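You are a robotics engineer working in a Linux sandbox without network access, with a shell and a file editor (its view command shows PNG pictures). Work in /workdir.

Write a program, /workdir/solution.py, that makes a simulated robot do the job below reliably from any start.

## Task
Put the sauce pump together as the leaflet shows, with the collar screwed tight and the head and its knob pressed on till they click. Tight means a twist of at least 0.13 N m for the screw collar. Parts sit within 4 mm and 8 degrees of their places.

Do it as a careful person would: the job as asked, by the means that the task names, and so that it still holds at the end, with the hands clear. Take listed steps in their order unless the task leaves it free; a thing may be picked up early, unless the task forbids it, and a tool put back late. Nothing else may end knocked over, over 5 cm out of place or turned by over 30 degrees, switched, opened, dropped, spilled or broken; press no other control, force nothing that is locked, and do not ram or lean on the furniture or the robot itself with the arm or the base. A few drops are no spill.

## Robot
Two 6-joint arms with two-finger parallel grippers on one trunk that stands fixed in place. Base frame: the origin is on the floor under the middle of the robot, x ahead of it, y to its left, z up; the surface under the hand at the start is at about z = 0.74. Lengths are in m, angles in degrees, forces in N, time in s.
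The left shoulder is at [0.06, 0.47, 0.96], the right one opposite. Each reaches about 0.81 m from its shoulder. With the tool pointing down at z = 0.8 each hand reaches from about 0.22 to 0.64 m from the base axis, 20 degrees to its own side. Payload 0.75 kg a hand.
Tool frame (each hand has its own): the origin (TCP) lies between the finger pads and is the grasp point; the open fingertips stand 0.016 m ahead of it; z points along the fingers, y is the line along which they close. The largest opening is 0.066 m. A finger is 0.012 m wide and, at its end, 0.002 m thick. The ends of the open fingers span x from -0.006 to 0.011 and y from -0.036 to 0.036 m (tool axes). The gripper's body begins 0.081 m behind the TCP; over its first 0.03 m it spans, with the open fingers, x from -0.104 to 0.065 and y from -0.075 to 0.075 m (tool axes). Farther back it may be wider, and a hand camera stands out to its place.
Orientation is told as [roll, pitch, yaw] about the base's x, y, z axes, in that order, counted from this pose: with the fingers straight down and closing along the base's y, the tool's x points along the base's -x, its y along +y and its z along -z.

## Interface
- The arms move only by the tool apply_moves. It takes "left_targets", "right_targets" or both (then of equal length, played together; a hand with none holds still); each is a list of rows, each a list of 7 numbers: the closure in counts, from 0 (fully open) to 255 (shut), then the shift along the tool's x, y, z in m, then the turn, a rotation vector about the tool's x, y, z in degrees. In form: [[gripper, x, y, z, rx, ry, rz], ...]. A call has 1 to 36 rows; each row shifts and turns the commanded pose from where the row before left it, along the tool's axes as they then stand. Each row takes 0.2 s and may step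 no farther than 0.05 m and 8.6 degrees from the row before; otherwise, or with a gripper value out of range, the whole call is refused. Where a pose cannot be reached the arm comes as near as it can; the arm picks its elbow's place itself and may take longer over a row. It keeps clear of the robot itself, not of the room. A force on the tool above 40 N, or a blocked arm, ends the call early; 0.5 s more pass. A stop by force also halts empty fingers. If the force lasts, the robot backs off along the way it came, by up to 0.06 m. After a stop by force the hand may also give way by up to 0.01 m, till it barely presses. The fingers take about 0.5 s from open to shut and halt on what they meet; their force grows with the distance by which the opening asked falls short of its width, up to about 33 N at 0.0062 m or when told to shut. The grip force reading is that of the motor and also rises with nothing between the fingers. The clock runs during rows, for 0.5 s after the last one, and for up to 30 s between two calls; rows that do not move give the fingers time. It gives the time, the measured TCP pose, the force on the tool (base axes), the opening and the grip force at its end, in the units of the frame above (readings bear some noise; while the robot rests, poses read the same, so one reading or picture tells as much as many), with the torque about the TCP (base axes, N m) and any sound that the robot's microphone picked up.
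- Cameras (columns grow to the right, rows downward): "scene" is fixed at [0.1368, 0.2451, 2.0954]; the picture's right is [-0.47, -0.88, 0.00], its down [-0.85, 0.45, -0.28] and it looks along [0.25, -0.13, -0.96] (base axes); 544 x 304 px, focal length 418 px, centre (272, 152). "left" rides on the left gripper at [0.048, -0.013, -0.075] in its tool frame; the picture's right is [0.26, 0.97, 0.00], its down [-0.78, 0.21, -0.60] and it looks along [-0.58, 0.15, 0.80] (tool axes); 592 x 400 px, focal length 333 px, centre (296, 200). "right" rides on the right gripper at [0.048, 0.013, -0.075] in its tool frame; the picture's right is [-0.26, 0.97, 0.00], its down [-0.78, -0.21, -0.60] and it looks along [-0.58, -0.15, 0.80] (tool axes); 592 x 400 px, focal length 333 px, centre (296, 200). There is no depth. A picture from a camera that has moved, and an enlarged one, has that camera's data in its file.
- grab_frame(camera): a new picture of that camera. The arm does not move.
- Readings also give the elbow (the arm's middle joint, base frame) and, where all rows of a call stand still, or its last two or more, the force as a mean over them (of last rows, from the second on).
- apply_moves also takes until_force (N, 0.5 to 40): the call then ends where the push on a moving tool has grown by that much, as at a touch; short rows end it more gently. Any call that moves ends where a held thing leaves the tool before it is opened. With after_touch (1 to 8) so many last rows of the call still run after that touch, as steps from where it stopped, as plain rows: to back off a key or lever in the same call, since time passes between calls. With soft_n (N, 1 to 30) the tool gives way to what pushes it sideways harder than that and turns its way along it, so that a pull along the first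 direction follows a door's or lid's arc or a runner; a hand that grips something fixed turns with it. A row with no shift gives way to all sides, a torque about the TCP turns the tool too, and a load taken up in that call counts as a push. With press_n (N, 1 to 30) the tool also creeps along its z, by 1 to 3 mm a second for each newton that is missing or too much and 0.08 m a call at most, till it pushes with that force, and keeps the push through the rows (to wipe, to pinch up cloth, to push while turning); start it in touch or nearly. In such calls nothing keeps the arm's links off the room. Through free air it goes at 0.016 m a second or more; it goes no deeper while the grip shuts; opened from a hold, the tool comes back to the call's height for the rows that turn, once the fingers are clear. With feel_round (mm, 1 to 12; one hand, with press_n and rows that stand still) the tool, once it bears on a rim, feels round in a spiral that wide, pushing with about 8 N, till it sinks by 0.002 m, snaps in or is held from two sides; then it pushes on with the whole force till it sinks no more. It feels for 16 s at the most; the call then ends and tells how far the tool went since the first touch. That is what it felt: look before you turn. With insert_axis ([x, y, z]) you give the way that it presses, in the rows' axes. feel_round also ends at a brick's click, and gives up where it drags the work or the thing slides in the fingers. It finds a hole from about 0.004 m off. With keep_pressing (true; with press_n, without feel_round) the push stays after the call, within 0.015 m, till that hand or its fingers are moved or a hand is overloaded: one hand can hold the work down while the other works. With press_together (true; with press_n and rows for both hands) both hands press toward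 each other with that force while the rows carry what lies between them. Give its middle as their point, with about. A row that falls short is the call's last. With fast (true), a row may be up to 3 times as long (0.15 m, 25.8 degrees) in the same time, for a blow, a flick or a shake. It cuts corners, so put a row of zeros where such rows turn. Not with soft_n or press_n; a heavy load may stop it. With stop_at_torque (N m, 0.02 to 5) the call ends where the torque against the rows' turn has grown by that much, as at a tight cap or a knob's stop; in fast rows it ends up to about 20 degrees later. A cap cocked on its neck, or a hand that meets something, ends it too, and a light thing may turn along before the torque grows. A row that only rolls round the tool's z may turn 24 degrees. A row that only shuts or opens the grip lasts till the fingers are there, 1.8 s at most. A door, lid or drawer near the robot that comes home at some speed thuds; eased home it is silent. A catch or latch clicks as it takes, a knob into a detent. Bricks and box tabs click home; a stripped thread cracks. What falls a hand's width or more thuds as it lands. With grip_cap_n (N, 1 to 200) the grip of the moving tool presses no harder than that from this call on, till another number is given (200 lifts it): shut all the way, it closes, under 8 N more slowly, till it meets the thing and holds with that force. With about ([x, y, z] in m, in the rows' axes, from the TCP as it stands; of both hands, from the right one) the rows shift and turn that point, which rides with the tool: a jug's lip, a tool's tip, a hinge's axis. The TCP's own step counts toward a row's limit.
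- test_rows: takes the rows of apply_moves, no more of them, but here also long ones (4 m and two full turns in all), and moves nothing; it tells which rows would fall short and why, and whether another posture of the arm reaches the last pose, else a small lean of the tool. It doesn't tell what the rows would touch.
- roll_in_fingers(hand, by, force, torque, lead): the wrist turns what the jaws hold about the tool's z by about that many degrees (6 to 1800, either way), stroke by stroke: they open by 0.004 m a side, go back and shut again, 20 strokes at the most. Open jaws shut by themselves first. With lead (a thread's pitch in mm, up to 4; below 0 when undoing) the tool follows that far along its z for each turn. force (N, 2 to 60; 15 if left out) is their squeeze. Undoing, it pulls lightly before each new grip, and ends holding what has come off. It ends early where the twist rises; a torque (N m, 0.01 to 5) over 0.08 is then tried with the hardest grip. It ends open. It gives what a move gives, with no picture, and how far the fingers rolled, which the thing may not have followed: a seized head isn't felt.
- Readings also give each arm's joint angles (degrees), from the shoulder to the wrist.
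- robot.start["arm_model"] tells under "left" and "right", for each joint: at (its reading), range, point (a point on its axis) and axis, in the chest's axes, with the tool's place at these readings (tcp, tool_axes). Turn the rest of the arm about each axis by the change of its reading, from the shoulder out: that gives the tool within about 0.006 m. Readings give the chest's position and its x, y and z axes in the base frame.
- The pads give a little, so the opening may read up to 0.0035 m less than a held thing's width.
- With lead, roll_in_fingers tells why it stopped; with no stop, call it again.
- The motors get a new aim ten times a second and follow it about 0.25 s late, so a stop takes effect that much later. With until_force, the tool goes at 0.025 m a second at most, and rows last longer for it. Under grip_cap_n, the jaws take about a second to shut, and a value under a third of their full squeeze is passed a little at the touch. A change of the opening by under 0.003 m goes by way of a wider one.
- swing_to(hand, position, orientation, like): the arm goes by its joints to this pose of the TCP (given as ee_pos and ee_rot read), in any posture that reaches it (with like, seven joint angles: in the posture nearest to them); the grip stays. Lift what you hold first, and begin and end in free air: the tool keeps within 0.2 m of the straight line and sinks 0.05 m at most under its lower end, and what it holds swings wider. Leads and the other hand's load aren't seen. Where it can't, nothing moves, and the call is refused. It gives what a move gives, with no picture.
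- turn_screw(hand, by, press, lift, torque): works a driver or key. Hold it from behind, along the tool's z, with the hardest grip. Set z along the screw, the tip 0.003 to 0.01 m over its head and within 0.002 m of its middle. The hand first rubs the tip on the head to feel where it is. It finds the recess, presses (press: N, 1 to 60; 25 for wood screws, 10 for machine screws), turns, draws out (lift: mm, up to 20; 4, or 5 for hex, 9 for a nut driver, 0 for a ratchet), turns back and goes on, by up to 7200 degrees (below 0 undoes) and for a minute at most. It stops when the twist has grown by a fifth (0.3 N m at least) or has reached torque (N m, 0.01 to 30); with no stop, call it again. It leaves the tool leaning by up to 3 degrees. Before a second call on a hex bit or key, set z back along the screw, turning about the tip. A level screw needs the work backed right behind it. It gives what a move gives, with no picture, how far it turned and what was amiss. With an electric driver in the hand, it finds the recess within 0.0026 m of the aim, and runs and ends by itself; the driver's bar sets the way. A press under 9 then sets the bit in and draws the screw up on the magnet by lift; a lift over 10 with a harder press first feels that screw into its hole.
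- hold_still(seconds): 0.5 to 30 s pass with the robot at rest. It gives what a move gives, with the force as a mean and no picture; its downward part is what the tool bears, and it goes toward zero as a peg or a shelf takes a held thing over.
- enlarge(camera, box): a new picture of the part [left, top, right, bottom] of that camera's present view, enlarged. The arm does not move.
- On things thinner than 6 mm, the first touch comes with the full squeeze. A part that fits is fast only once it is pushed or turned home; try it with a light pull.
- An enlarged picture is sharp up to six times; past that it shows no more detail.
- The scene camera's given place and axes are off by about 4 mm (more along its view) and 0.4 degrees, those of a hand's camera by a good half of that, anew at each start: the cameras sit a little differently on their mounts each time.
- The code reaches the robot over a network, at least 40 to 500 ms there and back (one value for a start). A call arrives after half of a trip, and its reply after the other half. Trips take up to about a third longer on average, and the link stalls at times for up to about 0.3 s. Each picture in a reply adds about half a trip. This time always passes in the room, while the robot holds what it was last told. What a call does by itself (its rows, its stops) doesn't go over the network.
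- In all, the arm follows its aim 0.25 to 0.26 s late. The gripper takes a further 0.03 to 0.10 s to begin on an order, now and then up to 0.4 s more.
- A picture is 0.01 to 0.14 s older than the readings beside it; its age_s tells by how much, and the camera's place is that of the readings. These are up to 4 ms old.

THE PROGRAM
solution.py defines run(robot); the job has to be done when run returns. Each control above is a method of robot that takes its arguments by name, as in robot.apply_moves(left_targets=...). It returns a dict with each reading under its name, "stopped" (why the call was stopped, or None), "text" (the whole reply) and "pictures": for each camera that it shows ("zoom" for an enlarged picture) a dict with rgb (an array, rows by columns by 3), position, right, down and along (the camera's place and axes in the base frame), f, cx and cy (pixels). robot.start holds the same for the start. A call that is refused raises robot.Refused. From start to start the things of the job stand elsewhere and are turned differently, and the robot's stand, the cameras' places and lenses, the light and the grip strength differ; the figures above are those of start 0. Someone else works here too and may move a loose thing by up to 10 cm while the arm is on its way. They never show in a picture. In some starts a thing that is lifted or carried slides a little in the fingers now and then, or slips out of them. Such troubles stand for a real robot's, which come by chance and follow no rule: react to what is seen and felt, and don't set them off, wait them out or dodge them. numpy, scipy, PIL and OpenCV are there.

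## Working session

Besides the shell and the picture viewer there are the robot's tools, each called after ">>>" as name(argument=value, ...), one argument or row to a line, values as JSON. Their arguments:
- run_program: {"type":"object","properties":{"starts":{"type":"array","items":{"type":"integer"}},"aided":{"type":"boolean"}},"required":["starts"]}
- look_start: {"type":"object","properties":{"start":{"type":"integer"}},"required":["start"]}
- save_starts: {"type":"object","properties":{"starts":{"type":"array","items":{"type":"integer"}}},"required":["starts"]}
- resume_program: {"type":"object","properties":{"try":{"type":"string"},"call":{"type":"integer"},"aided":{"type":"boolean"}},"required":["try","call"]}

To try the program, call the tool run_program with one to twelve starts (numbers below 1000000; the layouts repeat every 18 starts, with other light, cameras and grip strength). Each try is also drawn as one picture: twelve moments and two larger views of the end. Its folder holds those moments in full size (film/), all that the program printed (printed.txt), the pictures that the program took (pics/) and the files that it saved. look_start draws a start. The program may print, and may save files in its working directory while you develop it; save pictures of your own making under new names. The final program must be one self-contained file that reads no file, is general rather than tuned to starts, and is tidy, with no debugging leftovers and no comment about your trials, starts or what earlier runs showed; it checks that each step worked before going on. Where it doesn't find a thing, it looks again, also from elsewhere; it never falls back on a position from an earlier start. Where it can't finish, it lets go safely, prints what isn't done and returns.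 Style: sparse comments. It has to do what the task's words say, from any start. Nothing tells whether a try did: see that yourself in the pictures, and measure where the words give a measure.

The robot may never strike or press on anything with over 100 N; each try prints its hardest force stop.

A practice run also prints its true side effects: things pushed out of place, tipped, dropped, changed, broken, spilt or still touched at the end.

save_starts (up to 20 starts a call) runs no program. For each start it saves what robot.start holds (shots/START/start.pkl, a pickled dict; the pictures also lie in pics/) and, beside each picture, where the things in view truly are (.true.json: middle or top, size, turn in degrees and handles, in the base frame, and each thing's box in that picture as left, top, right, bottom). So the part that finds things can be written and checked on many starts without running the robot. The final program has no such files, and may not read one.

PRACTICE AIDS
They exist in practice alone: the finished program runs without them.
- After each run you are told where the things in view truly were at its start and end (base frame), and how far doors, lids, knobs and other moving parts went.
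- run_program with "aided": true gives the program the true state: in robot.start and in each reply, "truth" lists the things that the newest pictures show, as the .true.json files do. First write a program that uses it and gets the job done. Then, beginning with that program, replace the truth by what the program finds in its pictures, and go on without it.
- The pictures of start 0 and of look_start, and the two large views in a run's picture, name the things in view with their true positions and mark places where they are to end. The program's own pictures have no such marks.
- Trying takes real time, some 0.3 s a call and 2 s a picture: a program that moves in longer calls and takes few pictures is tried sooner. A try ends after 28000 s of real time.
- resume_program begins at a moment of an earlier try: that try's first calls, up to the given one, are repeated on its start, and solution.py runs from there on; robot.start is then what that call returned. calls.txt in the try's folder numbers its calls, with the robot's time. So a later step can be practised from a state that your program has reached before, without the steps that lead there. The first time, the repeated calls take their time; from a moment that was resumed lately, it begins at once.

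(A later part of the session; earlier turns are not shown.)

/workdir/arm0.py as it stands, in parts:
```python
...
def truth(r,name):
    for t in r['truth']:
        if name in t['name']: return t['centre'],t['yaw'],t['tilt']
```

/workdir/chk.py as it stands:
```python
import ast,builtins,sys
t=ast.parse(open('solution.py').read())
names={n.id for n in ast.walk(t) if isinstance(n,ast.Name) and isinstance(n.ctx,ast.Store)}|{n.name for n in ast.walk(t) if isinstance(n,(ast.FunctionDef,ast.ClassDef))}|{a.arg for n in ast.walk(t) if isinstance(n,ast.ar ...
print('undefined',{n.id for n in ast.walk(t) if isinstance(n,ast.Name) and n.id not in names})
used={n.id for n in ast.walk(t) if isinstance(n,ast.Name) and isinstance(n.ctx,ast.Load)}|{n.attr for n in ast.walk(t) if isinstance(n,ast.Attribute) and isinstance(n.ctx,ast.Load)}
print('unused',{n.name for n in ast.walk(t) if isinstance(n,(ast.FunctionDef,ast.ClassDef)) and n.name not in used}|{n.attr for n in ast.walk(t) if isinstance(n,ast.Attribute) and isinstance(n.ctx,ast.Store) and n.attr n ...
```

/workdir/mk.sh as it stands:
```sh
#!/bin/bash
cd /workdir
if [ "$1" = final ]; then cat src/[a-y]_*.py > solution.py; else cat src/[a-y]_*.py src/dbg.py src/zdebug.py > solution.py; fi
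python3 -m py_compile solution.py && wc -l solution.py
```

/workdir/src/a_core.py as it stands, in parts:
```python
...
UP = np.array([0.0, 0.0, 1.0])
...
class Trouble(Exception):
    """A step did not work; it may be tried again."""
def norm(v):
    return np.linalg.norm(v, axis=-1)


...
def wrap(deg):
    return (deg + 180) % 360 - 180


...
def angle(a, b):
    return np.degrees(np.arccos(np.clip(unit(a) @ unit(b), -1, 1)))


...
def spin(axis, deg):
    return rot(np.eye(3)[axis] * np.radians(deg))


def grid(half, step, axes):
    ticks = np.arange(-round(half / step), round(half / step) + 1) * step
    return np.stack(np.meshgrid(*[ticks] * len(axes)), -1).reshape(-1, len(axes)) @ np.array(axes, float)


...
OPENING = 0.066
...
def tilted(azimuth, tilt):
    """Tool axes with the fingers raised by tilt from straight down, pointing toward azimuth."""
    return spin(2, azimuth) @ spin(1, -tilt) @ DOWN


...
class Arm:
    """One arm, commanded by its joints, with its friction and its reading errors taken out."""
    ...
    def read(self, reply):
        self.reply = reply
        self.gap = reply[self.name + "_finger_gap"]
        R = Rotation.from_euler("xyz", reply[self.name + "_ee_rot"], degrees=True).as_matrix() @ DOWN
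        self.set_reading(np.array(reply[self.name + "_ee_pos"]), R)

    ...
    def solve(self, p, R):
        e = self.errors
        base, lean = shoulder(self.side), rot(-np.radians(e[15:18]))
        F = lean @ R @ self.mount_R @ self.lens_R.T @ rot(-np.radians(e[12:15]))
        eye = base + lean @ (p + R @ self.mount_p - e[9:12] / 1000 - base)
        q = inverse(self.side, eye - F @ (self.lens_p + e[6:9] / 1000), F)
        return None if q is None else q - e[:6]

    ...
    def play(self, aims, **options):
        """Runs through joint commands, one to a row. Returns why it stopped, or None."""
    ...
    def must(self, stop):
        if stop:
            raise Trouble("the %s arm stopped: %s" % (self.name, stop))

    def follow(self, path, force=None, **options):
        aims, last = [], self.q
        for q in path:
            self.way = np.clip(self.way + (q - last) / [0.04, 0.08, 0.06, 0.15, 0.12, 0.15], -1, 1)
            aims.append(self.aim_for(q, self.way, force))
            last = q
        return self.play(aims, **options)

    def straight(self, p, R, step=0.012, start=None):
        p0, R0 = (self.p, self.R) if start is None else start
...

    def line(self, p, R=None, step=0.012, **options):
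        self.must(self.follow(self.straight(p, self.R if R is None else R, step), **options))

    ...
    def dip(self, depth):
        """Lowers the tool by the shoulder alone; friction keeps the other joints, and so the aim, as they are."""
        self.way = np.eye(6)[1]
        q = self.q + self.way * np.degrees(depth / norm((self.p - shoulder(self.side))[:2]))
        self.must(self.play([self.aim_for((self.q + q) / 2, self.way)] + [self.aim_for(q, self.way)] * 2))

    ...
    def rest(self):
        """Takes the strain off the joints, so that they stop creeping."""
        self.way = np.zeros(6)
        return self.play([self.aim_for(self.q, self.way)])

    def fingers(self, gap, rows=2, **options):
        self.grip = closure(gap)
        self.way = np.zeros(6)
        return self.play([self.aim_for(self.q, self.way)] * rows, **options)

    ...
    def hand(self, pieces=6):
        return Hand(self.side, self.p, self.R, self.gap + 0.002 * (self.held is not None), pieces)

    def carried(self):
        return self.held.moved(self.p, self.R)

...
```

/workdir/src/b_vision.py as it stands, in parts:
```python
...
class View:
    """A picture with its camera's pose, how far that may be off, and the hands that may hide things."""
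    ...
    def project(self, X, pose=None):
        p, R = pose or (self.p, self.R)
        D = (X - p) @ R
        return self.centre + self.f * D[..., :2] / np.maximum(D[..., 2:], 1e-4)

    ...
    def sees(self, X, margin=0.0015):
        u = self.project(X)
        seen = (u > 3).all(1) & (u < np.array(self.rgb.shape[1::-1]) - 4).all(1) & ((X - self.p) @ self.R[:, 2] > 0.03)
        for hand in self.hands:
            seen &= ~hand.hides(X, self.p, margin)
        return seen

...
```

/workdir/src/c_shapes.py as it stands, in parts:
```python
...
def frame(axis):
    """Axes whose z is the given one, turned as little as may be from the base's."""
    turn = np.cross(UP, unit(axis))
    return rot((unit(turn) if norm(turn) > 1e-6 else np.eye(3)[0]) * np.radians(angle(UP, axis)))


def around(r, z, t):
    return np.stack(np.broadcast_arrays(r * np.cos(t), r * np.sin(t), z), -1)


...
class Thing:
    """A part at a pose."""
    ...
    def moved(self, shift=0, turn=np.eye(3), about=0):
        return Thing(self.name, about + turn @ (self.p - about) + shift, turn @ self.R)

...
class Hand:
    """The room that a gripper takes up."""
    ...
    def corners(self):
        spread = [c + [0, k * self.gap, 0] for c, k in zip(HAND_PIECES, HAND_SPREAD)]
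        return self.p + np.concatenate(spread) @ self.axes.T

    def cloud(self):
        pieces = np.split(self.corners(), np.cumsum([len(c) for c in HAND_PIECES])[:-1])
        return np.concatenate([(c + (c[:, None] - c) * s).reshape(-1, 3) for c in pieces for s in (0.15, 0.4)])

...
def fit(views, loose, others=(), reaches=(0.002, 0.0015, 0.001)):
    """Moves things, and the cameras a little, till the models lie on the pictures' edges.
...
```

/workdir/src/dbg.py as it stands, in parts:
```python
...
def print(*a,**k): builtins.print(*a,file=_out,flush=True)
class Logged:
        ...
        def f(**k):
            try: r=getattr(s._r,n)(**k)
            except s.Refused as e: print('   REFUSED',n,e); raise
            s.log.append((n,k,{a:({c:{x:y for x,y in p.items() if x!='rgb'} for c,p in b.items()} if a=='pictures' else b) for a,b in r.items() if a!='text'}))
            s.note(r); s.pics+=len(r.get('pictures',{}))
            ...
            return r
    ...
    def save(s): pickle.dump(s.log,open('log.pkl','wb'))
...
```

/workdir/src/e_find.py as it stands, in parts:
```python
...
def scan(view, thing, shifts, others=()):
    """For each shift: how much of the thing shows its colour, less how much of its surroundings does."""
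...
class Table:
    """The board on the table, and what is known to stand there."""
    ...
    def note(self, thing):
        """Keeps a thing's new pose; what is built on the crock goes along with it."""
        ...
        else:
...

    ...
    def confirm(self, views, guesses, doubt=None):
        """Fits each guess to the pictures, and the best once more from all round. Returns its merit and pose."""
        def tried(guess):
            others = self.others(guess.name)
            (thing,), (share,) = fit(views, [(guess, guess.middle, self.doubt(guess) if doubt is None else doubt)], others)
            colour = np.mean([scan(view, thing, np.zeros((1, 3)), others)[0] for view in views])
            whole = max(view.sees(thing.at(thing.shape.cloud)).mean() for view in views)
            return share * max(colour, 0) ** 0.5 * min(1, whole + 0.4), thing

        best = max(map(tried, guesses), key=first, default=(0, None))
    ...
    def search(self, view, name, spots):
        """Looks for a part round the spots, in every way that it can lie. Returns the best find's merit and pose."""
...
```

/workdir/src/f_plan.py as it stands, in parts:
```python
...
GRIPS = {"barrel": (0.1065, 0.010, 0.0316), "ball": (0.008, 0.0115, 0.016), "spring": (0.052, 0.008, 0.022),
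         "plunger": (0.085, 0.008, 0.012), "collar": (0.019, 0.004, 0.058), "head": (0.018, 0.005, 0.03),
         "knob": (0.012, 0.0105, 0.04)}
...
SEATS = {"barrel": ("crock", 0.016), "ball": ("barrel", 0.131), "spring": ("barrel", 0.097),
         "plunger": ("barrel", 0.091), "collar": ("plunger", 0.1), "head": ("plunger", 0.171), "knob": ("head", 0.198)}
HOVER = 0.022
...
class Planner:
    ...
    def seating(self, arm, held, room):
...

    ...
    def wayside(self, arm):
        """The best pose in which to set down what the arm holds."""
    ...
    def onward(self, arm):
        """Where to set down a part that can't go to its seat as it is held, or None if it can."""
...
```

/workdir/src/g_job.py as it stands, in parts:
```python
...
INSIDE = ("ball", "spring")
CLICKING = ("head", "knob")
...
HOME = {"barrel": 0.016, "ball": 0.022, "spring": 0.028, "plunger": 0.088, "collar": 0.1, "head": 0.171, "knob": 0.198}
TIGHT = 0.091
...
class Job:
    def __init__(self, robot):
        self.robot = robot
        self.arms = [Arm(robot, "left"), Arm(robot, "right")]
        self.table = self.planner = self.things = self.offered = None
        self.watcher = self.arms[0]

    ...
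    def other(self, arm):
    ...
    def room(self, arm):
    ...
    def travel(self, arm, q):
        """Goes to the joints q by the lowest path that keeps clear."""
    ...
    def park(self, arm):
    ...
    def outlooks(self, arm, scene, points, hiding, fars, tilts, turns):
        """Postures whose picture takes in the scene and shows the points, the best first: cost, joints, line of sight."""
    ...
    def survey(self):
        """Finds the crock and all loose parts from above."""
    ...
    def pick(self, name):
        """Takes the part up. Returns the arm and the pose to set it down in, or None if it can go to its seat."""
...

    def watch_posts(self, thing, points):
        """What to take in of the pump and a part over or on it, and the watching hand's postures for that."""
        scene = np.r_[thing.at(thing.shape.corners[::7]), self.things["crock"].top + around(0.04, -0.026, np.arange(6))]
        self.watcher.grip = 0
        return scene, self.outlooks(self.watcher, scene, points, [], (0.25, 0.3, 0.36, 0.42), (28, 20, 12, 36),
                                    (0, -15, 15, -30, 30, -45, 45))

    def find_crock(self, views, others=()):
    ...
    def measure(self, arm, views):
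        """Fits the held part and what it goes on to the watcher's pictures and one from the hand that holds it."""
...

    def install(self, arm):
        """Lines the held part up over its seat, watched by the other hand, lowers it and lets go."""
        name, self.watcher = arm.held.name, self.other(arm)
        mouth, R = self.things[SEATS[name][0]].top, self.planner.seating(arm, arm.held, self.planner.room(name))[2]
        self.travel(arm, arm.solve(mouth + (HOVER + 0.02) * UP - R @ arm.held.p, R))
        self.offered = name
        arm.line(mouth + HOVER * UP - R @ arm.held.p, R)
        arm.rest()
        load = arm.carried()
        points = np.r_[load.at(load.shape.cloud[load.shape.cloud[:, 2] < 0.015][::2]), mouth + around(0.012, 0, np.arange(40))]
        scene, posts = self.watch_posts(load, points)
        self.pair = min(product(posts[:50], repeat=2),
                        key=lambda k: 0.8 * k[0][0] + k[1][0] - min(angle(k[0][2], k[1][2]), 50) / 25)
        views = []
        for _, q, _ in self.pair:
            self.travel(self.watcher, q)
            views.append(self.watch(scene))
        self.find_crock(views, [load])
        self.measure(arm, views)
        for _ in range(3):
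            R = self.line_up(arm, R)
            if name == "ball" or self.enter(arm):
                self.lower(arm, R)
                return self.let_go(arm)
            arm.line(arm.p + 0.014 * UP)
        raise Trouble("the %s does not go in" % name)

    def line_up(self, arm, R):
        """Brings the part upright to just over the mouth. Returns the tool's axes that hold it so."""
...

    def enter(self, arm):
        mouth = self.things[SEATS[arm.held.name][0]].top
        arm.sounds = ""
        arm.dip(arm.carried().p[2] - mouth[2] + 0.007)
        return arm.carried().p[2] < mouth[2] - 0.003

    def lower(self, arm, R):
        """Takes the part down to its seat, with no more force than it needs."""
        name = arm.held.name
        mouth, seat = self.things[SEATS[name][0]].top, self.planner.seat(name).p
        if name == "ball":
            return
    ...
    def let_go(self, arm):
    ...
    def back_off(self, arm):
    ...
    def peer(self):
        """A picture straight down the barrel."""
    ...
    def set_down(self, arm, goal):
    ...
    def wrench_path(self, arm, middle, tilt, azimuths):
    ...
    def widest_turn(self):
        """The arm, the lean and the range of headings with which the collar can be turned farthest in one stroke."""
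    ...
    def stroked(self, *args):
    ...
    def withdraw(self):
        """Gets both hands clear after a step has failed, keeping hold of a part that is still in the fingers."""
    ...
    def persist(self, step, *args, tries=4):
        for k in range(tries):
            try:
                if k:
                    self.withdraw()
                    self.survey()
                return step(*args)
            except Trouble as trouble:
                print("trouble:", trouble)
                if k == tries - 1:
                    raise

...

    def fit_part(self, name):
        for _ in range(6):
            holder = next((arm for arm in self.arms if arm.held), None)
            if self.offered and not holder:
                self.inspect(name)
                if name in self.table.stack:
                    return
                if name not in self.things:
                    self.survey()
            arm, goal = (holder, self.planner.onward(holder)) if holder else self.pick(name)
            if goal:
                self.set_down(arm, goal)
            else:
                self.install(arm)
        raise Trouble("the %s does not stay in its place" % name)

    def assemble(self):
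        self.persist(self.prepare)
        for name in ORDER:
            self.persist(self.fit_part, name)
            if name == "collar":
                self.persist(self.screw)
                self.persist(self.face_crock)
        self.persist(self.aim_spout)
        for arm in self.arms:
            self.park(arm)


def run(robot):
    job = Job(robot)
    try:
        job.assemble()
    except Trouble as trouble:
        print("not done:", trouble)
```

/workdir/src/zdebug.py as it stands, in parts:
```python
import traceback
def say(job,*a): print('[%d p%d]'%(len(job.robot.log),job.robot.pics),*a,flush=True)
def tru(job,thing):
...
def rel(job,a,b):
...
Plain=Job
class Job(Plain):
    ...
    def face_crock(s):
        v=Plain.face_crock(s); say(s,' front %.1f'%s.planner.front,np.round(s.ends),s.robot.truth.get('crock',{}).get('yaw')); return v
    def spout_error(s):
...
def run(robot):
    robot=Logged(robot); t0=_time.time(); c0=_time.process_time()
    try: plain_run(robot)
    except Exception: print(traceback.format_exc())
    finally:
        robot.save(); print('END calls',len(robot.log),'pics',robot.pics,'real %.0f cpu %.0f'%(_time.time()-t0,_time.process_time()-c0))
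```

View /workdir/pics/m1.png

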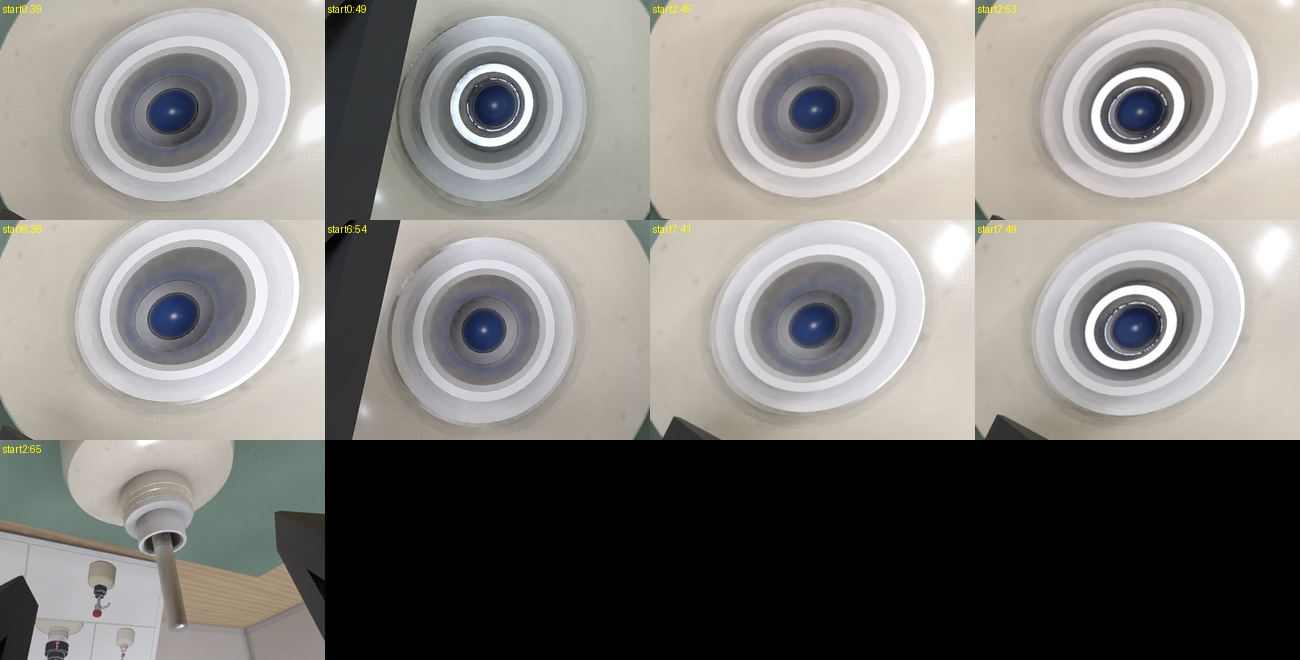

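```bash
cd /workdir && cp -r src /tmp/src_031 && python3 - <<'E'
import re
def sub(f,a,b,n=1):
    s=open(f).read(); assert s.count(a)==n,(f,a,s.count(a)); open(f,'w').write(s.replace(a,b))
A,G,E='src/a_core.py','src/g_job.py','src/e_find.py'
sub(A,'''    def follow(self, path, force=None, **options):
        aims, last = [], self.q
''','''    def lead(self, path, force=None):
        """The commands that take the joints along the path while the tool pushes with that force."""
        aims, last = [], self.q
''')
sub(A,'''        return self.play(aims, **options)

    def straight''','''        return aims

    def follow(self, path, force=None):
        return self.play(self.lead(path, force))

    def straight''')
sub(A,'''    def line(self, p, R=None, step=0.012, **options):
        self.must(self.follow(self.straight(p, self.R if R is None else R, step), **options))''','''    def line(self, p, R=None, step=0.012, force=None):
        self.must(self.follow(self.straight(p, self.R if R is None else R, step), force))''')
sub(E,'''            whole = max(view.sees(thing.at(thing.shape.cloud)).mean() for view in views)
            return share * max(colour, 0) ** 0.5''','''            whole = max(view.sees(thing.at(thing.shape.cloud)).mean() for view in views)
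            mirrors = doubt is not None and thing.shape.pieces[-1].colour == "chrome"
            return share * max(colour, 0.5 * mirrors) ** 0.5''')
s=open(G).read()
def method(name,new):
    global s
    m=re.search(r'    def %s\(self.*?(?=\n    def |\n    # ----|\n\ndef )'%name,s,re.S); assert m,name
    s=s[:m.start()]+new.strip('\n')+('\n' if new else '')+s[m.end():]
s=s.replace('''self.table = self.planner = self.things = self.offered = None
        self.watcher = self.arms[0]''','''self.table = self.planner = self.things = None
        self.watcher, self.posts = self.arms[0], []
        self.offered, self.strained = {}, 0''')
method('install','''
    def install(self, arm):
        """Lines the held part up over its seat, watched by the other hand, lowers it and lets go."""
        name, self.watcher = arm.held.name, self.other(arm)
        mouth, R = self.things[SEATS[name][0]].top, self.planner.seating(arm, arm.held, self.planner.room(name))[2]
        self.travel(arm, arm.solve(mouth + (HOVER + 0.02) * UP - R @ arm.held.p, R))
        self.offered.setdefault(name, 0)
        arm.line(mouth + HOVER * UP - R @ arm.held.p, R)
        arm.rest()
        load = arm.carried()
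        points = np.r_[load.at(load.shape.cloud[load.shape.cloud[:, 2] < 0.015][::2]), mouth + around(0.012, 0, np.arange(40))]
        posts = self.watch_posts(load, points)
        pair = min(product(posts[:50], repeat=2), key=lambda k: k[0][0] + k[1][0] - min(angle(k[0][2], k[1][2]), 55) / 22)
        self.posts, self.pair = [q for _, q, _ in pair], pair
        views = self.watch_twice(load)
        self.find_crock(views, [load])
        self.measure(arm, views)
        for _ in range(3):
            R = self.line_up(arm, R)
            if name == "ball" or self.enter(arm):
                self.lower(arm, R)
                return self.let_go(arm)
            arm.line(arm.p + 0.014 * UP)
        raise Trouble("the %s does not go in" % name)
''')
method('watch','''
    def scene(self, thing):
        """What to take in of the pump and a part over or on it."""
        return np.r_[thing.at(thing.shape.corners[::7]), self.things["crock"].top + around(0.04, -0.026, np.arange(6))]

    def watch(self, thing, q):
        if abs(q - self.watcher.q).max() > 4:
            self.travel(self.watcher, q)
        scene = self.scene(thing)
        middle = (scene.min(0) + scene.max(0)) / 2
        view = self.watcher.look(middle, 2.1 * norm(scene - middle).max())
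        view.hands.append(self.other(self.watcher).hand())
        return view

    def watch_twice(self, thing):
        return [self.watch(thing, q) for q in sorted(self.posts, key=lambda q: abs(q - self.watcher.q).max())]
''')
method('watch_posts','''
    def watch_posts(self, thing, points):
        self.watcher.grip = 0
        return self.outlooks(self.watcher, self.scene(thing), points, [], (0.25, 0.3, 0.36, 0.42), (28, 20, 12, 36),
                             (0, -15, 15, -30, 30, -45, 45))
''')
s=s.replace('''            load = arm.carried()
            self.measure(arm, [self.watch(np.r_[load.at(load.shape.corners), mouth + around(0.025, -0.02, np.arange(6))])])
''','''            self.measure(arm, self.watch_twice(arm.carried()))
''')
method('enter','''
    def enter(self, arm):
        """Dips the part into the mouth. Returns whether it went in."""
        name, arm.sounds = arm.held.name, ""
        level = self.things[SEATS[name][0]].top[2] - (0.003 if name in CLICKING else 0.007)
        for _ in range(3):
            arm.dip(arm.carried().p[2] - level + 0.003)
            if arm.carried().p[2] < level:
                return True
        return False
''')
method('inspect','''
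    def inside(self, name):
        """Whether the ball's colour or the spring's bright top turn shows down the barrel."""
        view, barrel = self.peer(), self.things["barrel"]
        (barrel,), _ = fit([view], [(barrel, barrel.top, [2, 2, 0.3, 0.1, 0.1, 0])])
        thing = Thing(name, barrel.p + (HOME[name] - HOME["barrel"]) * UP)
        if name == "ball":
            self.merit = scan(view, thing, grid(0.002, 0.001, np.eye(3)[:2])).max()
            return self.merit > 0.3
        ring, lip = (np.median(view.at(view.rgb, view.project(top + around(r, 0, np.arange(40)))))
                     for top, r in ((thing.top, 0.0101), (barrel.top, 0.0147)))
        self.merit = ring / lip
        return ring > 0.85 * lip

    def seated(self, name):
        """Looks for a part on the pump, from another side each time. Returns whether it sits in its place."""
        seat = Thing(name, self.things["crock"].p + HOME[name] * UP, spin(2, self.planner.front))
        guesses = [self.things.pop(name)] if name in self.things else []
        posts = self.watch_posts(seat, seat.at(seat.shape.cloud[::4]))
        side = 0.01 if self.offered[name] % 2 else -0.03
        view = self.watch(seat, min(posts, key=lambda k: k[0] + side * min(abs(k[1] - self.watcher.q).max(), 50))[1])
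        self.find_crock([view], [seat])
        seat.p = self.things["crock"].p + HOME[name] * UP
        if guesses:
            seat.R = frame(guesses[0].axis).T @ guesses[0].R
        guesses += [seat.moved(k * 0.003 * UP) for k in range(-2, 7)]
        self.merit, thing = self.table.confirm([view], guesses, [0.7, 0.7, 3, 1, 1, 8 * (name == "head")])
        if self.merit < 0.3:
            return False
        self.things[name], self.high = thing, thing.p[2] - seat.p[2]
        return self.high < (0.008 if name == "collar" else 0.003)

    def inspect(self, name):
        """Whether a part that has left the fingers over the pump is in its place."""
        if name in self.things and norm((self.things[name].p - self.things["crock"].p)[:2]) > 0.04:
            return False
        for _ in range(2):
            self.offered[name] += 1
            if name in INSIDE:
                self.things.pop(name, None)
            if self.inside(name) if name in INSIDE else self.seated(name):
                return True
        if name not in self.things:
            self.survey()
        return False
''')
method('screw','''
    def twist(self, arm, path, nearly):
        """One stroke; near the thread's end in short steps. Returns whether the twist stayed high for two of them."""
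        aims, size = arm.lead(path, -(6 if nearly else 4) * UP), 5 if nearly else len(path)
        for k in range(0, len(aims), size):
            stop = arm.play(aims[k:k + size], stop_at_torque=0.17)
            if stop and "torque" not in stop:
                arm.must(stop)
            self.strained = (self.strained + 1) * bool(nearly and (stop or arm.reply[arm.name + "_moment"][2] > 0.19))
            self.twisted(arm, stop)
            if self.strained > 1:
                return True
        return False

    def twisted(self, *args):
        pass

    def screw(self):
        """Turns the collar down stroke by stroke, with a light grip, till it is tight."""
        arm, tilt, start, end = self.widest_turn()
        self.park(self.other(arm))
        arm.grip, R, point, last = 0, tilted(start, tilt), GRIPS["collar"][0] * UP, 0
        self.travel(arm, self.wrench_path(arm, self.things["collar"].at(point) + 0.05 * UP - 0.03 * R[:, 2], tilt, [start])[0])
        arm.line(self.things["collar"].at(point) + 0.025 * UP - 0.01 * R[:, 2], R)
        for _ in range(int(1300 / (start - end))):
            view, collar = arm.look(), self.things["collar"]
            view.doubt = np.zeros(6)
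            merit, found = self.table.confirm([view], [collar], [2, 2, 1.5, 0.5, 0.5, 0])
            if merit < 0.3:
                raise Trouble("the collar is not where it was")
            self.table.note(self.things["crock"].moved((found.p - collar.p) * [1, 1, 0]))
            self.things["collar"] = Thing("collar", found.p)
            middle, high = found.p + point, found.p[2] - self.things["crock"].p[2] - TIGHT
            last += (start - end) * (high < 0.0005)
            arm.line(middle - GRIPS["collar"][1] * R[:, 2], R, 0.005)
            arm.fingers(0, 2, grip_cap_n=6 if last < 200 else 10)
            if abs(arm.gap - 0.056) > 0.004:
                raise Trouble("the fingers closed to %.0f mm on the collar" % (1000 * arm.gap))
            before = arm.p + GRIPS["collar"][1] * arm.R[:, 2]
            path = self.wrench_path(arm, middle - 0.0005 * UP, tilt, np.linspace(start, end, int((start - end) / 2.5) + 1))
            tight = self.twist(arm, path, high < 0.002)
            self.stroked(arm, merit, high)
            arm.rest()
            arm.fingers(OPENING, 2)
            if tight:
                self.table.note(self.things["crock"].moved((arm.p + GRIPS["collar"][1] * arm.R[:, 2] - before) * [1, 1, 0]))
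                return self.back_off(arm)
            path = arm.straight(arm.p + 0.015 * UP, arm.R, 0.008)
            path += self.wrench_path(arm, middle + 0.015 * UP, tilt, np.linspace(end, start, int((start - end) / 7) + 2))
            arm.must(arm.follow(path + path[-1:]))
        raise Trouble("the collar does not tighten")
''')
s=s.replace("except Trouble as trouble:\n                print(\"trouble:\"","except (Trouble, self.robot.Refused) as trouble:\n                print(\"trouble:\"")
method('fit_part','''
    def fit_part(self, name):
        for _ in range(6):
            holder = next((arm for arm in self.arms if arm.held), None)
            if not holder and name in self.offered and self.inspect(name):
                return self.table.stack.append(name)
            arm, goal = (holder, self.planner.onward(holder)) if holder else self.pick(name)
            if goal:
                self.set_down(arm, goal)
            else:
                self.install(arm)
        raise Trouble("the %s does not stay in its place" % name)
''')
s=s.replace('''        self.persist(self.aim_spout)
        for arm in self.arms:
            self.park(arm)
''','''        self.persist(self.aim_spout)

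    def clear_away(self):
        """Sets down what is still held and parks both hands."""
        self.withdraw()
        for arm in self.arms:
            if arm.held:
                self.park(self.other(arm))
                self.set_down(arm, self.planner.wayside(arm))
        for arm in self.arms:
            self.park(arm)
''')
s=s.replace('''    try:
        job.assemble()
    except Trouble as trouble:
        print("not done:", trouble)
''','''    for step in (job.assemble, job.clear_away):
        try:
            step()
        except (Trouble, robot.Refused) as trouble:
            print("not done:", trouble)
''')
open(G,'w').write(s)
Z='src/zdebug.py'
s=open(Z).read()
s=s.replace("def say(job,*a): print('[%d p%d]'%(len(job.robot.log),job.robot.pics),*a,flush=True)",'''VIEWS,SNAPS={},[]
def flat(t): return t and (t.name,t.p,t.R)
def say(job,*a):
    print('[%d p%d]'%(len(job.robot.log),job.robot.pics),*a,flush=True)
    SNAPS.append(dict(call=len(job.robot.log),pics=job.robot.pics,label=a[0],things=[flat(t) for t in job.things.values()],stack=list(job.table.stack),board=job.table.board,front=job.planner.front,
        arms=[dict(p=k.p,R=k.R,q=k.q,gap=k.gap,held=flat(k.held),errors=k.errors,mount_p=k.mount_p) for k in job.arms],truth=dict(job.robot.truth)))
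_look=Arm.look
def look(s,*a):
    v=_look(s,*a); VIEWS[s.robot.pics]=(v,s.gain,s.name); return v
Arm.look=look
def keep():
    pickle.dump(({i:dict(p=v.p,R=v.R,f=v.f,centre=v.centre,doubt=v.doubt,gain=g,arm=n,hands=[(1 if h.axes[:,1]@h.R[:,1]>0 else -1,h.p,h.R,h.gap,h.pieces) for h in v.hands]) for i,(v,g,n) in VIEWS.items()},SNAPS),open('state.pkl','wb'))''')
m=re.search(r'    def inspect\(s,name\):.*?(?=    def set_down)',s,re.S)
s=s[:m.start()]+'''    def inside(s,name):
        r=Plain.inside(s,name); say(s,'CHECK',name,r,'%.2f'%s.merit,'true',rel(s,name,'crock')); return r
    def seated(s,name):
        s.high=0; r=None
        try: r=Plain.seated(s,name); return r
        finally: say(s,'CHECK',name,r,np.round(s.merit,2),'high %.1f'%(s.high*1000),'true',rel(s,name,'crock'),'crock %.2f'%s.crock_share,tru(s,s.things['crock']))
    ms=''
    def twisted(s,arm,stop): s.ms+=' %.2f'%arm.reply[arm.name+'_moment'][2]+'!'*bool(stop)
'''+s[m.end():]
m=re.search(r'    def stroked\(s.*?(?=    def face_crock)',s,re.S)
s=s[:m.start()]+'''    def stroked(s,arm,merit,high):
        T=s.robot.truth
        say(s,' stroke %.2f high %.1f gap %.1f m'%(merit,high*1000,arm.gap*1000),s.ms,*([T['crock']['centre'][:2],T['crock']['yaw'],wrap(T['collar']['yaw']-T['crock']['yaw'])] if 'collar' in T else [])); s.ms=''
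'''+s[m.end():]
s=s.replace("robot.save(); print","robot.save(); keep(); print").replace("s.robot.truth.get('crock',{}).get('yaw'))","s.robot.truth.get('crock',{}).get('yaw'),s.robot.truth.get('collar',{}).get('yaw'))")
open(Z,'w').write(s)
E
cat >> dev.py <<'E'

class Replay:
    """r=Replay('032_start0'); r.view(K) ; r.at(call) -> table with things"""
    def __init__(s,run):
        s.dir='/workdir/runs/'+run; s.views,s.snaps=pickle.load(open(s.dir+'/state.pkl','rb'))
        s.files=sorted((f for f in glob.glob(s.dir+'/pics/*.png') if '/000_' not in f),key=lambda f:int(f.split('/')[-1].split('_')[0]))
    def view(s,k):
        m=s.views[k]; f=s.files[k-1]; j=json.load(open(f[:-4]+'.json')); j['rgb']=np.array(Image.open(f).convert('RGB'))
        v=View(j,m['gain']); v.p,v.R,v.doubt=m['p'],m['R'],m['doubt']; v.hands=[Hand(*h) for h in m['hands']]; return v
    def at(s,call,label=''):
        n=[x for x in s.snaps if x['call']<=call and label in x['label']][-1]; t=Table(n['board']); t.things={a[0]:Thing(*a) for a in n['things']}; t.stack=n['stack']; t.snap=n
        t.held=next((Thing(*a['held']).moved(a['p'],a['R']) for a in n['arms'] if a['held']),None); return t
E
./mk.sh && python3 chk.py; grep -n "grip_cap_n" src/g_job.py
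```

```text
1955 solution.py
undefined {'tries'}
unused {'_', '__getattr__'}
212:        arm.fingers(0, 4, grip_cap_n=200)
520:            arm.fingers(0, 2, grip_cap_n=6 if last < 200 else 10)
```

>>> run_program(
  starts=[0,2,3,4,5,6,8,9],
  aided=true,
)

```text
start 0: the program ran to its end; ended at 895 s after 407 calls; force stops 0; side effects: none; picture: runs/032_start0/film.png
truly, at the start (base frame, m): pump barrel middle [0.628, -0.06, 0.806], turned 132.0 degrees; valve ball middle [0.549, 0.345, 0.758], turned -34.0 degrees; pump spring middle [0.343, 0.125, 0.77], turned -33.0 degrees; pump plunger middle [0.535, 0.25, 0.8], turned -90.0 degrees; screw collar middle [0.525, 0.169, 0.771], turned -20.0 degrees; pump head middle [0.507, -0.213, 0.768], turned -5.0 degrees; push knob middle [0.353, 0.001, 0.75], turned 101.0 degrees; sauce crock middle [0.505, 0.01, 0.804], turned -90.0 degrees; green prep board middle [0.535, 0.01, 0.749], turned -90.0 degrees; brown drumette middle [0.47, -0.438, 0.758], turned -176.0 degrees
truly, at the end (base frame, m): pump plunger middle [0.504, 0.008, 0.888], turned -101.0 degrees; screw collar middle [0.504, 0.008, 0.862], turned -33.0 degrees; pump head middle [0.471, 0.008, 0.94], turned -91.0 degrees; push knob middle [0.504, 0.008, 0.958], turned 67.0 degrees; yellow drumette middle [0.47, -0.499, 0.759], turned -2.0 degrees; brown drumette middle [0.47, -0.438, 0.758], turned -176.0 degrees; oblong dish middle [0.47, -0.5, 0.746], turned 180.0 degrees; red drumette middle [0.47, -0.562, 0.758], turned 176.0 degrees; dip tub middle [0.51, -0.7, 0.756], turned -90.0 degrees

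start 2: the program ran to its end; ended at 2598 s after 1256 calls; force stops 0; side effects: none; picture: runs/032_start2/film.png
truly, at the start (base frame, m): pump barrel middle [0.305, 0.197, 0.759], turned -87.0 degrees; valve ball middle [0.609, 0.26, 0.758], turned 96.0 degrees; pump spring middle [0.56, 0.13, 0.78], turned -56.0 degrees; pump plunger middle [0.535, 0.25, 0.8], turned -90.0 degrees; screw collar middle [0.336, 0.071, 0.761], turned -162.0 degrees; pump head middle [0.497, -0.333, 0.768], turned -53.0 degrees; push knob middle [0.391, -0.075, 0.76], turned -163.0 degrees; sauce crock middle [0.505, 0.01, 0.804], turned -90.0 degrees; green prep board middle [0.535, 0.01, 0.749], turned -90.0 degrees
truly, at the end (base frame, m): pump plunger middle [0.502, 0.01, 0.888], turned -78.0 degrees; screw collar middle [0.502, 0.01, 0.862], turned 109.0 degrees; pump head middle [0.47, -0.001, 0.94], turned -71.0 degrees; push knob middle [0.534, 0.132, 0.76], turned 165.0 degrees; yellow drumette middle [0.47, -0.499, 0.759], turned -2.0 degrees; brown drumette middle [0.47, -0.438, 0.758], turned -176.0 degrees; oblong dish middle [0.47, -0.5, 0.746], turned 180.0 degrees; red drumette middle [0.47, -0.562, 0.758], turned 176.0 degrees; dip tub middle [0.51, -0.7, 0.756], turned -90.0 degrees

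start 3: the program ran to its end; ended at 638 s after 316 calls; force stops 0; side effects: none; picture: runs/032_start3/film.png
truly, at the start (base frame, m): pump barrel middle [0.62, 0.329, 0.806], turned -96.0 degrees; valve ball middle [0.521, 0.215, 0.758], turned -108.0 degrees; pump spring middle [0.387, 0.225, 0.77], turned 2.0 degrees; pump plunger middle [0.585, 0.25, 0.8], turned -90.0 degrees; screw collar middle [0.439, -0.182, 0.771], turned -86.0 degrees; pump head middle [0.693, -0.06, 0.768], turned 148.0 degrees; push knob middle [0.51, -0.242, 0.76], turned -90.0 degrees; sauce crock middle [0.555, 0.01, 0.804], turned -90.0 degrees; green prep board middle [0.585, 0.01, 0.749], turned -90.0 degrees
truly, at the end (base frame, m): pump plunger middle [0.555, 0.01, 0.888], turned -142.0 degrees; screw collar middle [0.555, 0.01, 0.87], turned 49.0 degrees; pump head middle [0.693, -0.06, 0.768], turned 148.0 degrees; push knob middle [0.51, -0.242, 0.76], turned -90.0 degrees; yellow drumette middle [0.52, -0.499, 0.759], turned -2.0 degrees; brown drumette middle [0.52, -0.438, 0.758], turned -176.0 degrees; oblong dish middle [0.52, -0.5, 0.746], turned 180.0 degrees; red drumette middle [0.52, -0.562, 0.758], turned 176.0 degrees

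start 4: the program ran to its end; ended at 1790 s after 899 calls; force stops 0; side effects: none; picture: runs/032_start4/film.png
truly, at the start (base frame, m): pump barrel middle [0.515, 0.283, 0.806], turned 50.0 degrees; valve ball middle [0.42, 0.13, 0.758], turned 9.0 degrees; pump spring middle [0.335, 0.234, 0.77], turned -115.0 degrees; pump plunger middle [0.535, 0.35, 0.8], turned -90.0 degrees; screw collar middle [0.415, -0.011, 0.771], turned 47.0 degrees; pump head middle [0.341, -0.103, 0.758], turned -7.0 degrees; push knob middle [0.409, -0.149, 0.76], turned 142.0 degrees; sauce crock middle [0.505, 0.11, 0.804], turned -90.0 degrees; green prep board middle [0.535, 0.11, 0.749], turned -90.0 degrees; brown drumette middle [0.47, -0.338, 0.758], turned -176.0 degrees; yellow drumette middle [0.47, -0.399, 0.759], turned -2.0 degrees; oblong dish middle [0.47, -0.4, 0.746], turned -180.0 degrees
truly, at the end (base frame, m): pump plunger middle [0.504, 0.11, 0.888], turned -146.0 degrees; screw collar middle [0.503, 0.11, 0.862], turned 1.0 degrees; pump head middle [0.471, 0.109, 0.94], turned -88.0 degrees; push knob middle [0.504, 0.11, 0.958], turned -148.0 degrees; yellow drumette middle [0.47, -0.399, 0.759], turned -2.0 degrees; red drumette middle [0.47, -0.462, 0.758], turned 176.0 degrees; oblong dish middle [0.47, -0.4, 0.746], turned -180.0 degrees; brown drumette middle [0.47, -0.338, 0.758], turned -176.0 degrees; dip tub middle [0.51, -0.6, 0.756], turned -90.0 degrees

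start 5: the program ran to its end; ended at 662 s after 299 calls; force stops 0; side effects: none; picture: runs/032_start5/film.png
truly, at the start (base frame, m): pump barrel middle [0.411, 0.307, 0.806], turned 78.0 degrees; valve ball middle [0.376, 0.215, 0.758], turned 99.0 degrees; pump spring middle [0.466, -0.105, 0.78], turned 87.0 degrees; pump plunger middle [0.535, 0.25, 0.8], turned -90.0 degrees; screw collar middle [0.378, 0.007, 0.771], turned 119.0 degrees; pump head middle [0.411, -0.307, 0.768], turned 15.0 degrees; push knob middle [0.505, -0.319, 0.76], turned -109.0 degrees; sauce crock middle [0.505, 0.01, 0.804], turned -90.0 degrees; brown drumette middle [0.47, -0.438, 0.758], turned -176.0 degrees; green prep board middle [0.535, 0.01, 0.749], turned -90.0 degrees; yellow drumette middle [0.47, -0.499, 0.759], turned -2.0 degrees; oblong dish middle [0.47, -0.5, 0.746], turned 180.0 degrees
truly, at the end (base frame, m): pump barrel middle [0.505, 0.011, 0.822], turned 19.0 degrees; pump plunger middle [0.535, 0.25, 0.8], turned -90.0 degrees; screw collar middle [0.378, 0.007, 0.771], turned 119.0 degrees; pump head middle [0.411, -0.307, 0.768], turned 15.0 degrees; push knob middle [0.505, -0.319, 0.76], turned -109.0 degrees; yellow drumette middle [0.47, -0.499, 0.759], turned -2.0 degrees; brown drumette middle [0.47, -0.438, 0.758], turned -176.0 degrees; oblong dish middle [0.47, -0.5, 0.746], turned 180.0 degrees; red drumette middle [0.47, -0.562, 0.758], turned 176.0 degrees; dip tub middle [0.51, -0.7, 0.756], turned -90.0 degrees

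start 6: the program ran to its end; ended at 1913 s after 897 calls; force stops 0; side effects: none; picture: runs/032_start6/film.png
truly, at the start (base frame, m): pump barrel middle [0.469, 0.342, 0.806], turned -139.0 degrees; valve ball middle [0.48, 0.156, 0.758], turned 95.0 degrees; pump spring middle [0.361, 0.052, 0.77], turned -143.0 degrees; pump plunger middle [0.535, 0.25, 0.8], turned -90.0 degrees; screw collar middle [0.479, -0.313, 0.771], turned 22.0 degrees; pump head middle [0.343, -0.059, 0.761], turned -116.0 degrees; push knob middle [0.556, -0.113, 0.76], turned 78.0 degrees; sauce crock middle [0.505, 0.01, 0.804], turned -90.0 degrees; green prep board middle [0.535, 0.01, 0.749], turned -90.0 degrees; brown drumette middle [0.47, -0.438, 0.758], turned -176.0 degrees
truly, at the end (base frame, m): pump plunger middle [0.503, 0.012, 0.888], turned -88.0 degrees; screw collar middle [0.503, 0.012, 0.862], turned 85.0 degrees; pump head middle [0.52, 0.162, 0.768], turned -149.0 degrees; push knob middle [0.556, -0.113, 0.76], turned 78.0 degrees; yellow drumette middle [0.47, -0.499, 0.759], turned -2.0 degrees; brown drumette middle [0.47, -0.438, 0.758], turned -176.0 degrees; oblong dish middle [0.47, -0.5, 0.746], turned 180.0 degrees; red drumette middle [0.47, -0.562, 0.758], turned 176.0 degrees; dip tub middle [0.51, -0.7, 0.756], turned -90.0 degrees

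start 8: the program ran to its end; ended at 1754 s after 913 calls; force stops 0; side effects: none; picture: runs/032_start8/film.png
truly, at the start (base frame, m): pump barrel middle [0.396, -0.131, 0.806], turned 160.0 degrees; valve ball middle [0.534, 0.286, 0.758], turned 123.0 degrees; pump spring middle [0.383, -0.055, 0.78], turned -33.0 degrees; pump plunger middle [0.535, 0.25, 0.8], turned -90.0 degrees; screw collar middle [0.344, 0.021, 0.761], turned -169.0 degrees; pump head middle [0.499, -0.317, 0.768], turned 93.0 degrees; push knob middle [0.606, -0.042, 0.76], turned 75.0 degrees; sauce crock middle [0.505, 0.01, 0.804], turned -90.0 degrees; green prep board middle [0.535, 0.01, 0.749], turned -90.0 degrees
truly, at the end (base frame, m): pump plunger middle [0.506, 0.011, 0.888], turned -93.0 degrees; screw collar middle [0.507, 0.01, 0.862], turned 170.0 degrees; pump head middle [0.473, 0.011, 0.94], turned -90.0 degrees; push knob middle [0.506, 0.011, 0.958], turned 44.0 degrees; yellow drumette middle [0.47, -0.499, 0.759], turned -2.0 degrees; brown drumette middle [0.47, -0.438, 0.758], turned -176.0 degrees; oblong dish middle [0.47, -0.5, 0.746], turned 180.0 degrees; red drumette middle [0.47, -0.562, 0.758], turned 176.0 degrees; dip tub middle [0.51, -0.7, 0.756], turned -90.0 degrees

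start 9: the program ran to its end; ended at 738 s after 355 calls; force stops 0; side effects: none; picture: runs/032_start9/film.png
truly, at the start (base frame, m): pump barrel middle [0.299, 0.125, 0.76], turned 97.0 degrees; valve ball middle [0.611, 0.348, 0.758], turned -156.0 degrees; pump spring middle [0.353, 0.215, 0.77], turned -63.0 degrees; pump plunger middle [0.535, 0.45, 0.8], turned -90.0 degrees; screw collar middle [0.644, 0.123, 0.771], turned -150.0 degrees; pump head middle [0.547, 0.027, 0.768], turned -88.0 degrees; push knob middle [0.572, -0.066, 0.76], turned 158.0 degrees; sauce crock middle [0.505, 0.21, 0.804], turned -90.0 degrees; leaflet middle [0.664, -0.68, 0.873], turned -90.0 degrees; green prep board middle [0.535, 0.21, 0.749], turned -90.0 degrees; red drumette middle [0.47, -0.362, 0.758], turned 176.0 degrees
truly, at the end (base frame, m): pump plunger middle [0.504, 0.211, 0.888], turned -118.0 degrees; screw collar middle [0.505, 0.21, 0.87], turned 80.0 degrees; pump head middle [0.547, 0.027, 0.768], turned -88.0 degrees; push knob middle [0.572, -0.066, 0.76], turned 158.0 degrees; red drumette middle [0.47, -0.362, 0.758], turned 176.0 degrees; dip tub middle [0.51, -0.5, 0.756], turned -90.0 degrees; oblong dish middle [0.47, -0.3, 0.746], turned 180.0 degrees; brown drumette middle [0.47, -0.238, 0.758], turned -176.0 degrees; sauce crock middle [0.505, 0.21, 0.804], turned -90.0 degrees
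```

```bash
cd /workdir; for s in 0 2 3 4 5 6 8 9; do echo "== $s"; grep -h "trouble\|not done\|END\|Trace\|Error" runs/032_start$s/dbg.txt | cut -c1-120 | uniq -c; done; grep -v "in hand" runs/032_start0/dbg.txt | cut -c1-170 | tail -42
```

```text
== 0
      1 END calls 407 pics 101 real 1821 cpu 143
== 2
      1 trouble: the left arm stopped: stopped in row 5 (left hand): the held thing left the tool; the commanded pose is now the
      3 trouble: the knob does not go in
      1 not done: the knob does not go in
      1 END calls 1256 pics 306 real 5208 cpu 399
== 3
      1 trouble: the fingers closed to 0 mm on the collar
      4 trouble: the collar is not where it was
      1 not done: the collar is not where it was
      1 END calls 316 pics 115 real 1159 cpu 115
== 4
      4 trouble: the spout does not stay at the front
      1 not done: the spout does not stay at the front
      1 END calls 899 pics 176 real 3053 cpu 261
== 5
      1 trouble: the spring is not where it was
      3 trouble: the spring is nowhere to be seen
      1 not done: the spring is nowhere to be seen
      1 END calls 299 pics 150 real 1147 cpu 186
== 6
      4 trouble: the head does not go in
      1 not done: the head does not go in
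      1 END calls 897 pics 234 real 4245 cpu 357
== 8
      1 trouble: the crock is not where it was
      2 trouble: the knob does not go in
      1 END calls 913 pics 288 real 3403 cpu 407
== 9
      2 trouble: the barrel does not show in the fingers
      4 trouble: the collar is not where it was
      1 not done: the collar is not where it was
      1 END calls 355 pics 137 real 1412 cpu 144
[213 p70]  measure [0.81 0.71 0.83] tip (0.4 -1.6 6.3) mid (0.7 -1.5 77.3) t0.1 true (1.0 -1.0 78.0) t0
[215 p70]  enter True (0.4 -0.5 6.3) (0.2 0.1 -9.6) 
[217 p70]  lowered collar (-0.1 0.5 -0.8) [-0.5, 2.7, 5.2]  sep 62
[223 p71] CHECK collar True 0.75 high -1.7 true (0.0 0.0 67.0) t0 crock 0.69 err(1.7 -9.1 -0.5) tilt 0/0
[223 p71]  turn right [45. 89.  2.]
[225 p71]   LACK 8
[230 p72]  stroke 0.79 high 8.5 gap 57.4 m  0.13 [0.505, 0.01] -90.0 5.0
[237 p73]  stroke 0.77 high 7.7 gap 56.0 m  0.13 [0.505, 0.01] -90.0 -75.0
[244 p74]  stroke 0.79 high 6.7 gap 55.9 m  0.18 [0.505, 0.009] -90.0 -162.0
[251 p75]  stroke 0.77 high 5.8 gap 55.9 m  0.13 [0.504, 0.009] -90.0 108.0
[258 p76]  stroke 0.78 high 4.9 gap 55.7 m  0.15 [0.504, 0.009] -90.0 17.0
[265 p77]  stroke 0.75 high 3.9 gap 55.9 m  0.17 [0.504, 0.009] -90.0 -72.0
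[272 p78]  stroke 0.78 high 2.7 gap 56.1 m  0.14 [0.504, 0.008] -90.0 -162.0
[285 p79]  stroke 0.76 high 1.9 gap 56.3 m  0.11 0.10 0.03 0.05 0.09 0.14 0.13 [0.504, 0.008] -90.0 109.0
   [295] {'stopped in row 5 (right hand)': 'the torque grew by the amount asked; the commanded pose is now the measured one'}
   [296] {'stopped in row 3 (right hand)': 'the torque grew by the amount asked; the commanded pose is now the measured one'}
[296 p80]  stroke 0.78 high 1.1 gap 56.3 m  0.14 0.23 0.14 -0.06! 0.00! [0.504, 0.008] -91.0 58.0
[303 p81]  front 174.8 [149. 200.] -91.0 -33.0
[306 p82]  sight head right 1 0.87 err(1.8 -8.9 -0.1) tilt 0/0 yaw -95/-95
[308 p83]  sight head right 2 0.89 err(2.3 -9.8 -0.4) tilt 1/0 yaw -95/-95
[317 p83]  grasp head tilt 32 cost 2.1 gap 29.0 [  20.   42.   76.   43.   63. -106.]
[325 p86]  measure [0.68 0.85 0.67] tip (-6.7 -2.4 25.7) mid (-7.6 -2.9 93.7) t2.1 true (-7.5 -3.3 93.0) t2
[338 p89]  measure [0.85 0.82 0.57] tip (0.2 0.3 3.8) mid (-2.3 -0.1 71.8) t1.6 true (-2.6 0.3 71.0) t1
[340 p89]  enter True (0.2 0.3 3.8) (0.3 0.2 -4.2) 
   [346] {'heard': 'snap'}
[346 p89]  lowered head (-7.8 -4.2 0.0) [1.7, -0.6, 12.4] snap sep 51
[352 p90] CHECK head True 0.66 high 0.9 true (-2.7 -2.1 134.0) t3 crock 0.85 err(0.4 -9.7 -0.4) tilt 0/0
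[355 p91]  sight knob left 1 0.88 err(2.7 -11.9 -3.9) tilt 1/0
[357 p92]  sight knob left 2 0.88 err(3.9 -10.8 -2.5) tilt 0/0
[363 p92]  grasp knob tilt 32 cost 1.6 gap 38.8 [ 65.  38.  88. -36.  38.  73.]
[364 p92]   LACK 5
[371 p95]  measure [0.83 0.84 0.65] tip (-1.0 3.8 17.0) mid (-2.3 3.3 45.1) t0.8 true (-1.3 4.1 46.0) t1
[380 p98]  measure [0.82 0.83 0.8 ] tip (0.2 -0.7 5.6) mid (-0.7 -1.1 33.7) t0.7 true (-0.3 -0.9 35.0) t1
[382 p98]  enter True (0.1 0.2 5.7) (-0.1 0.1 -6.7) 
   [383] {'heard': 'snap'}
[383 p98]  lowered knob (-2.1 -0.2 1.1) [7.8, -6.9, 2.2] snap sep 73
[389 p99] CHECK knob True 0.85 high -0.6 true (1.0 0.0 154.0) t1 crock 0.89 err(0.5 -9.1 -0.4) tilt 0/0
[392 p100]  front 176.3 [149. 204.] -91.0 -33.0
[392 p100]  spout -16.4 0.51 err(0.4 -10.0 -1.7) tilt 3/1 yaw -167/-168
[406 p101]  front 176.5 [149. 204.] -91.0 -33.0
[406 p101]  spout -2.4 0.70 err(1.5 -8.4 -2.3) tilt 4/0 yaw 179/179
END calls 407 pics 101 real 1821 cpu 143
```

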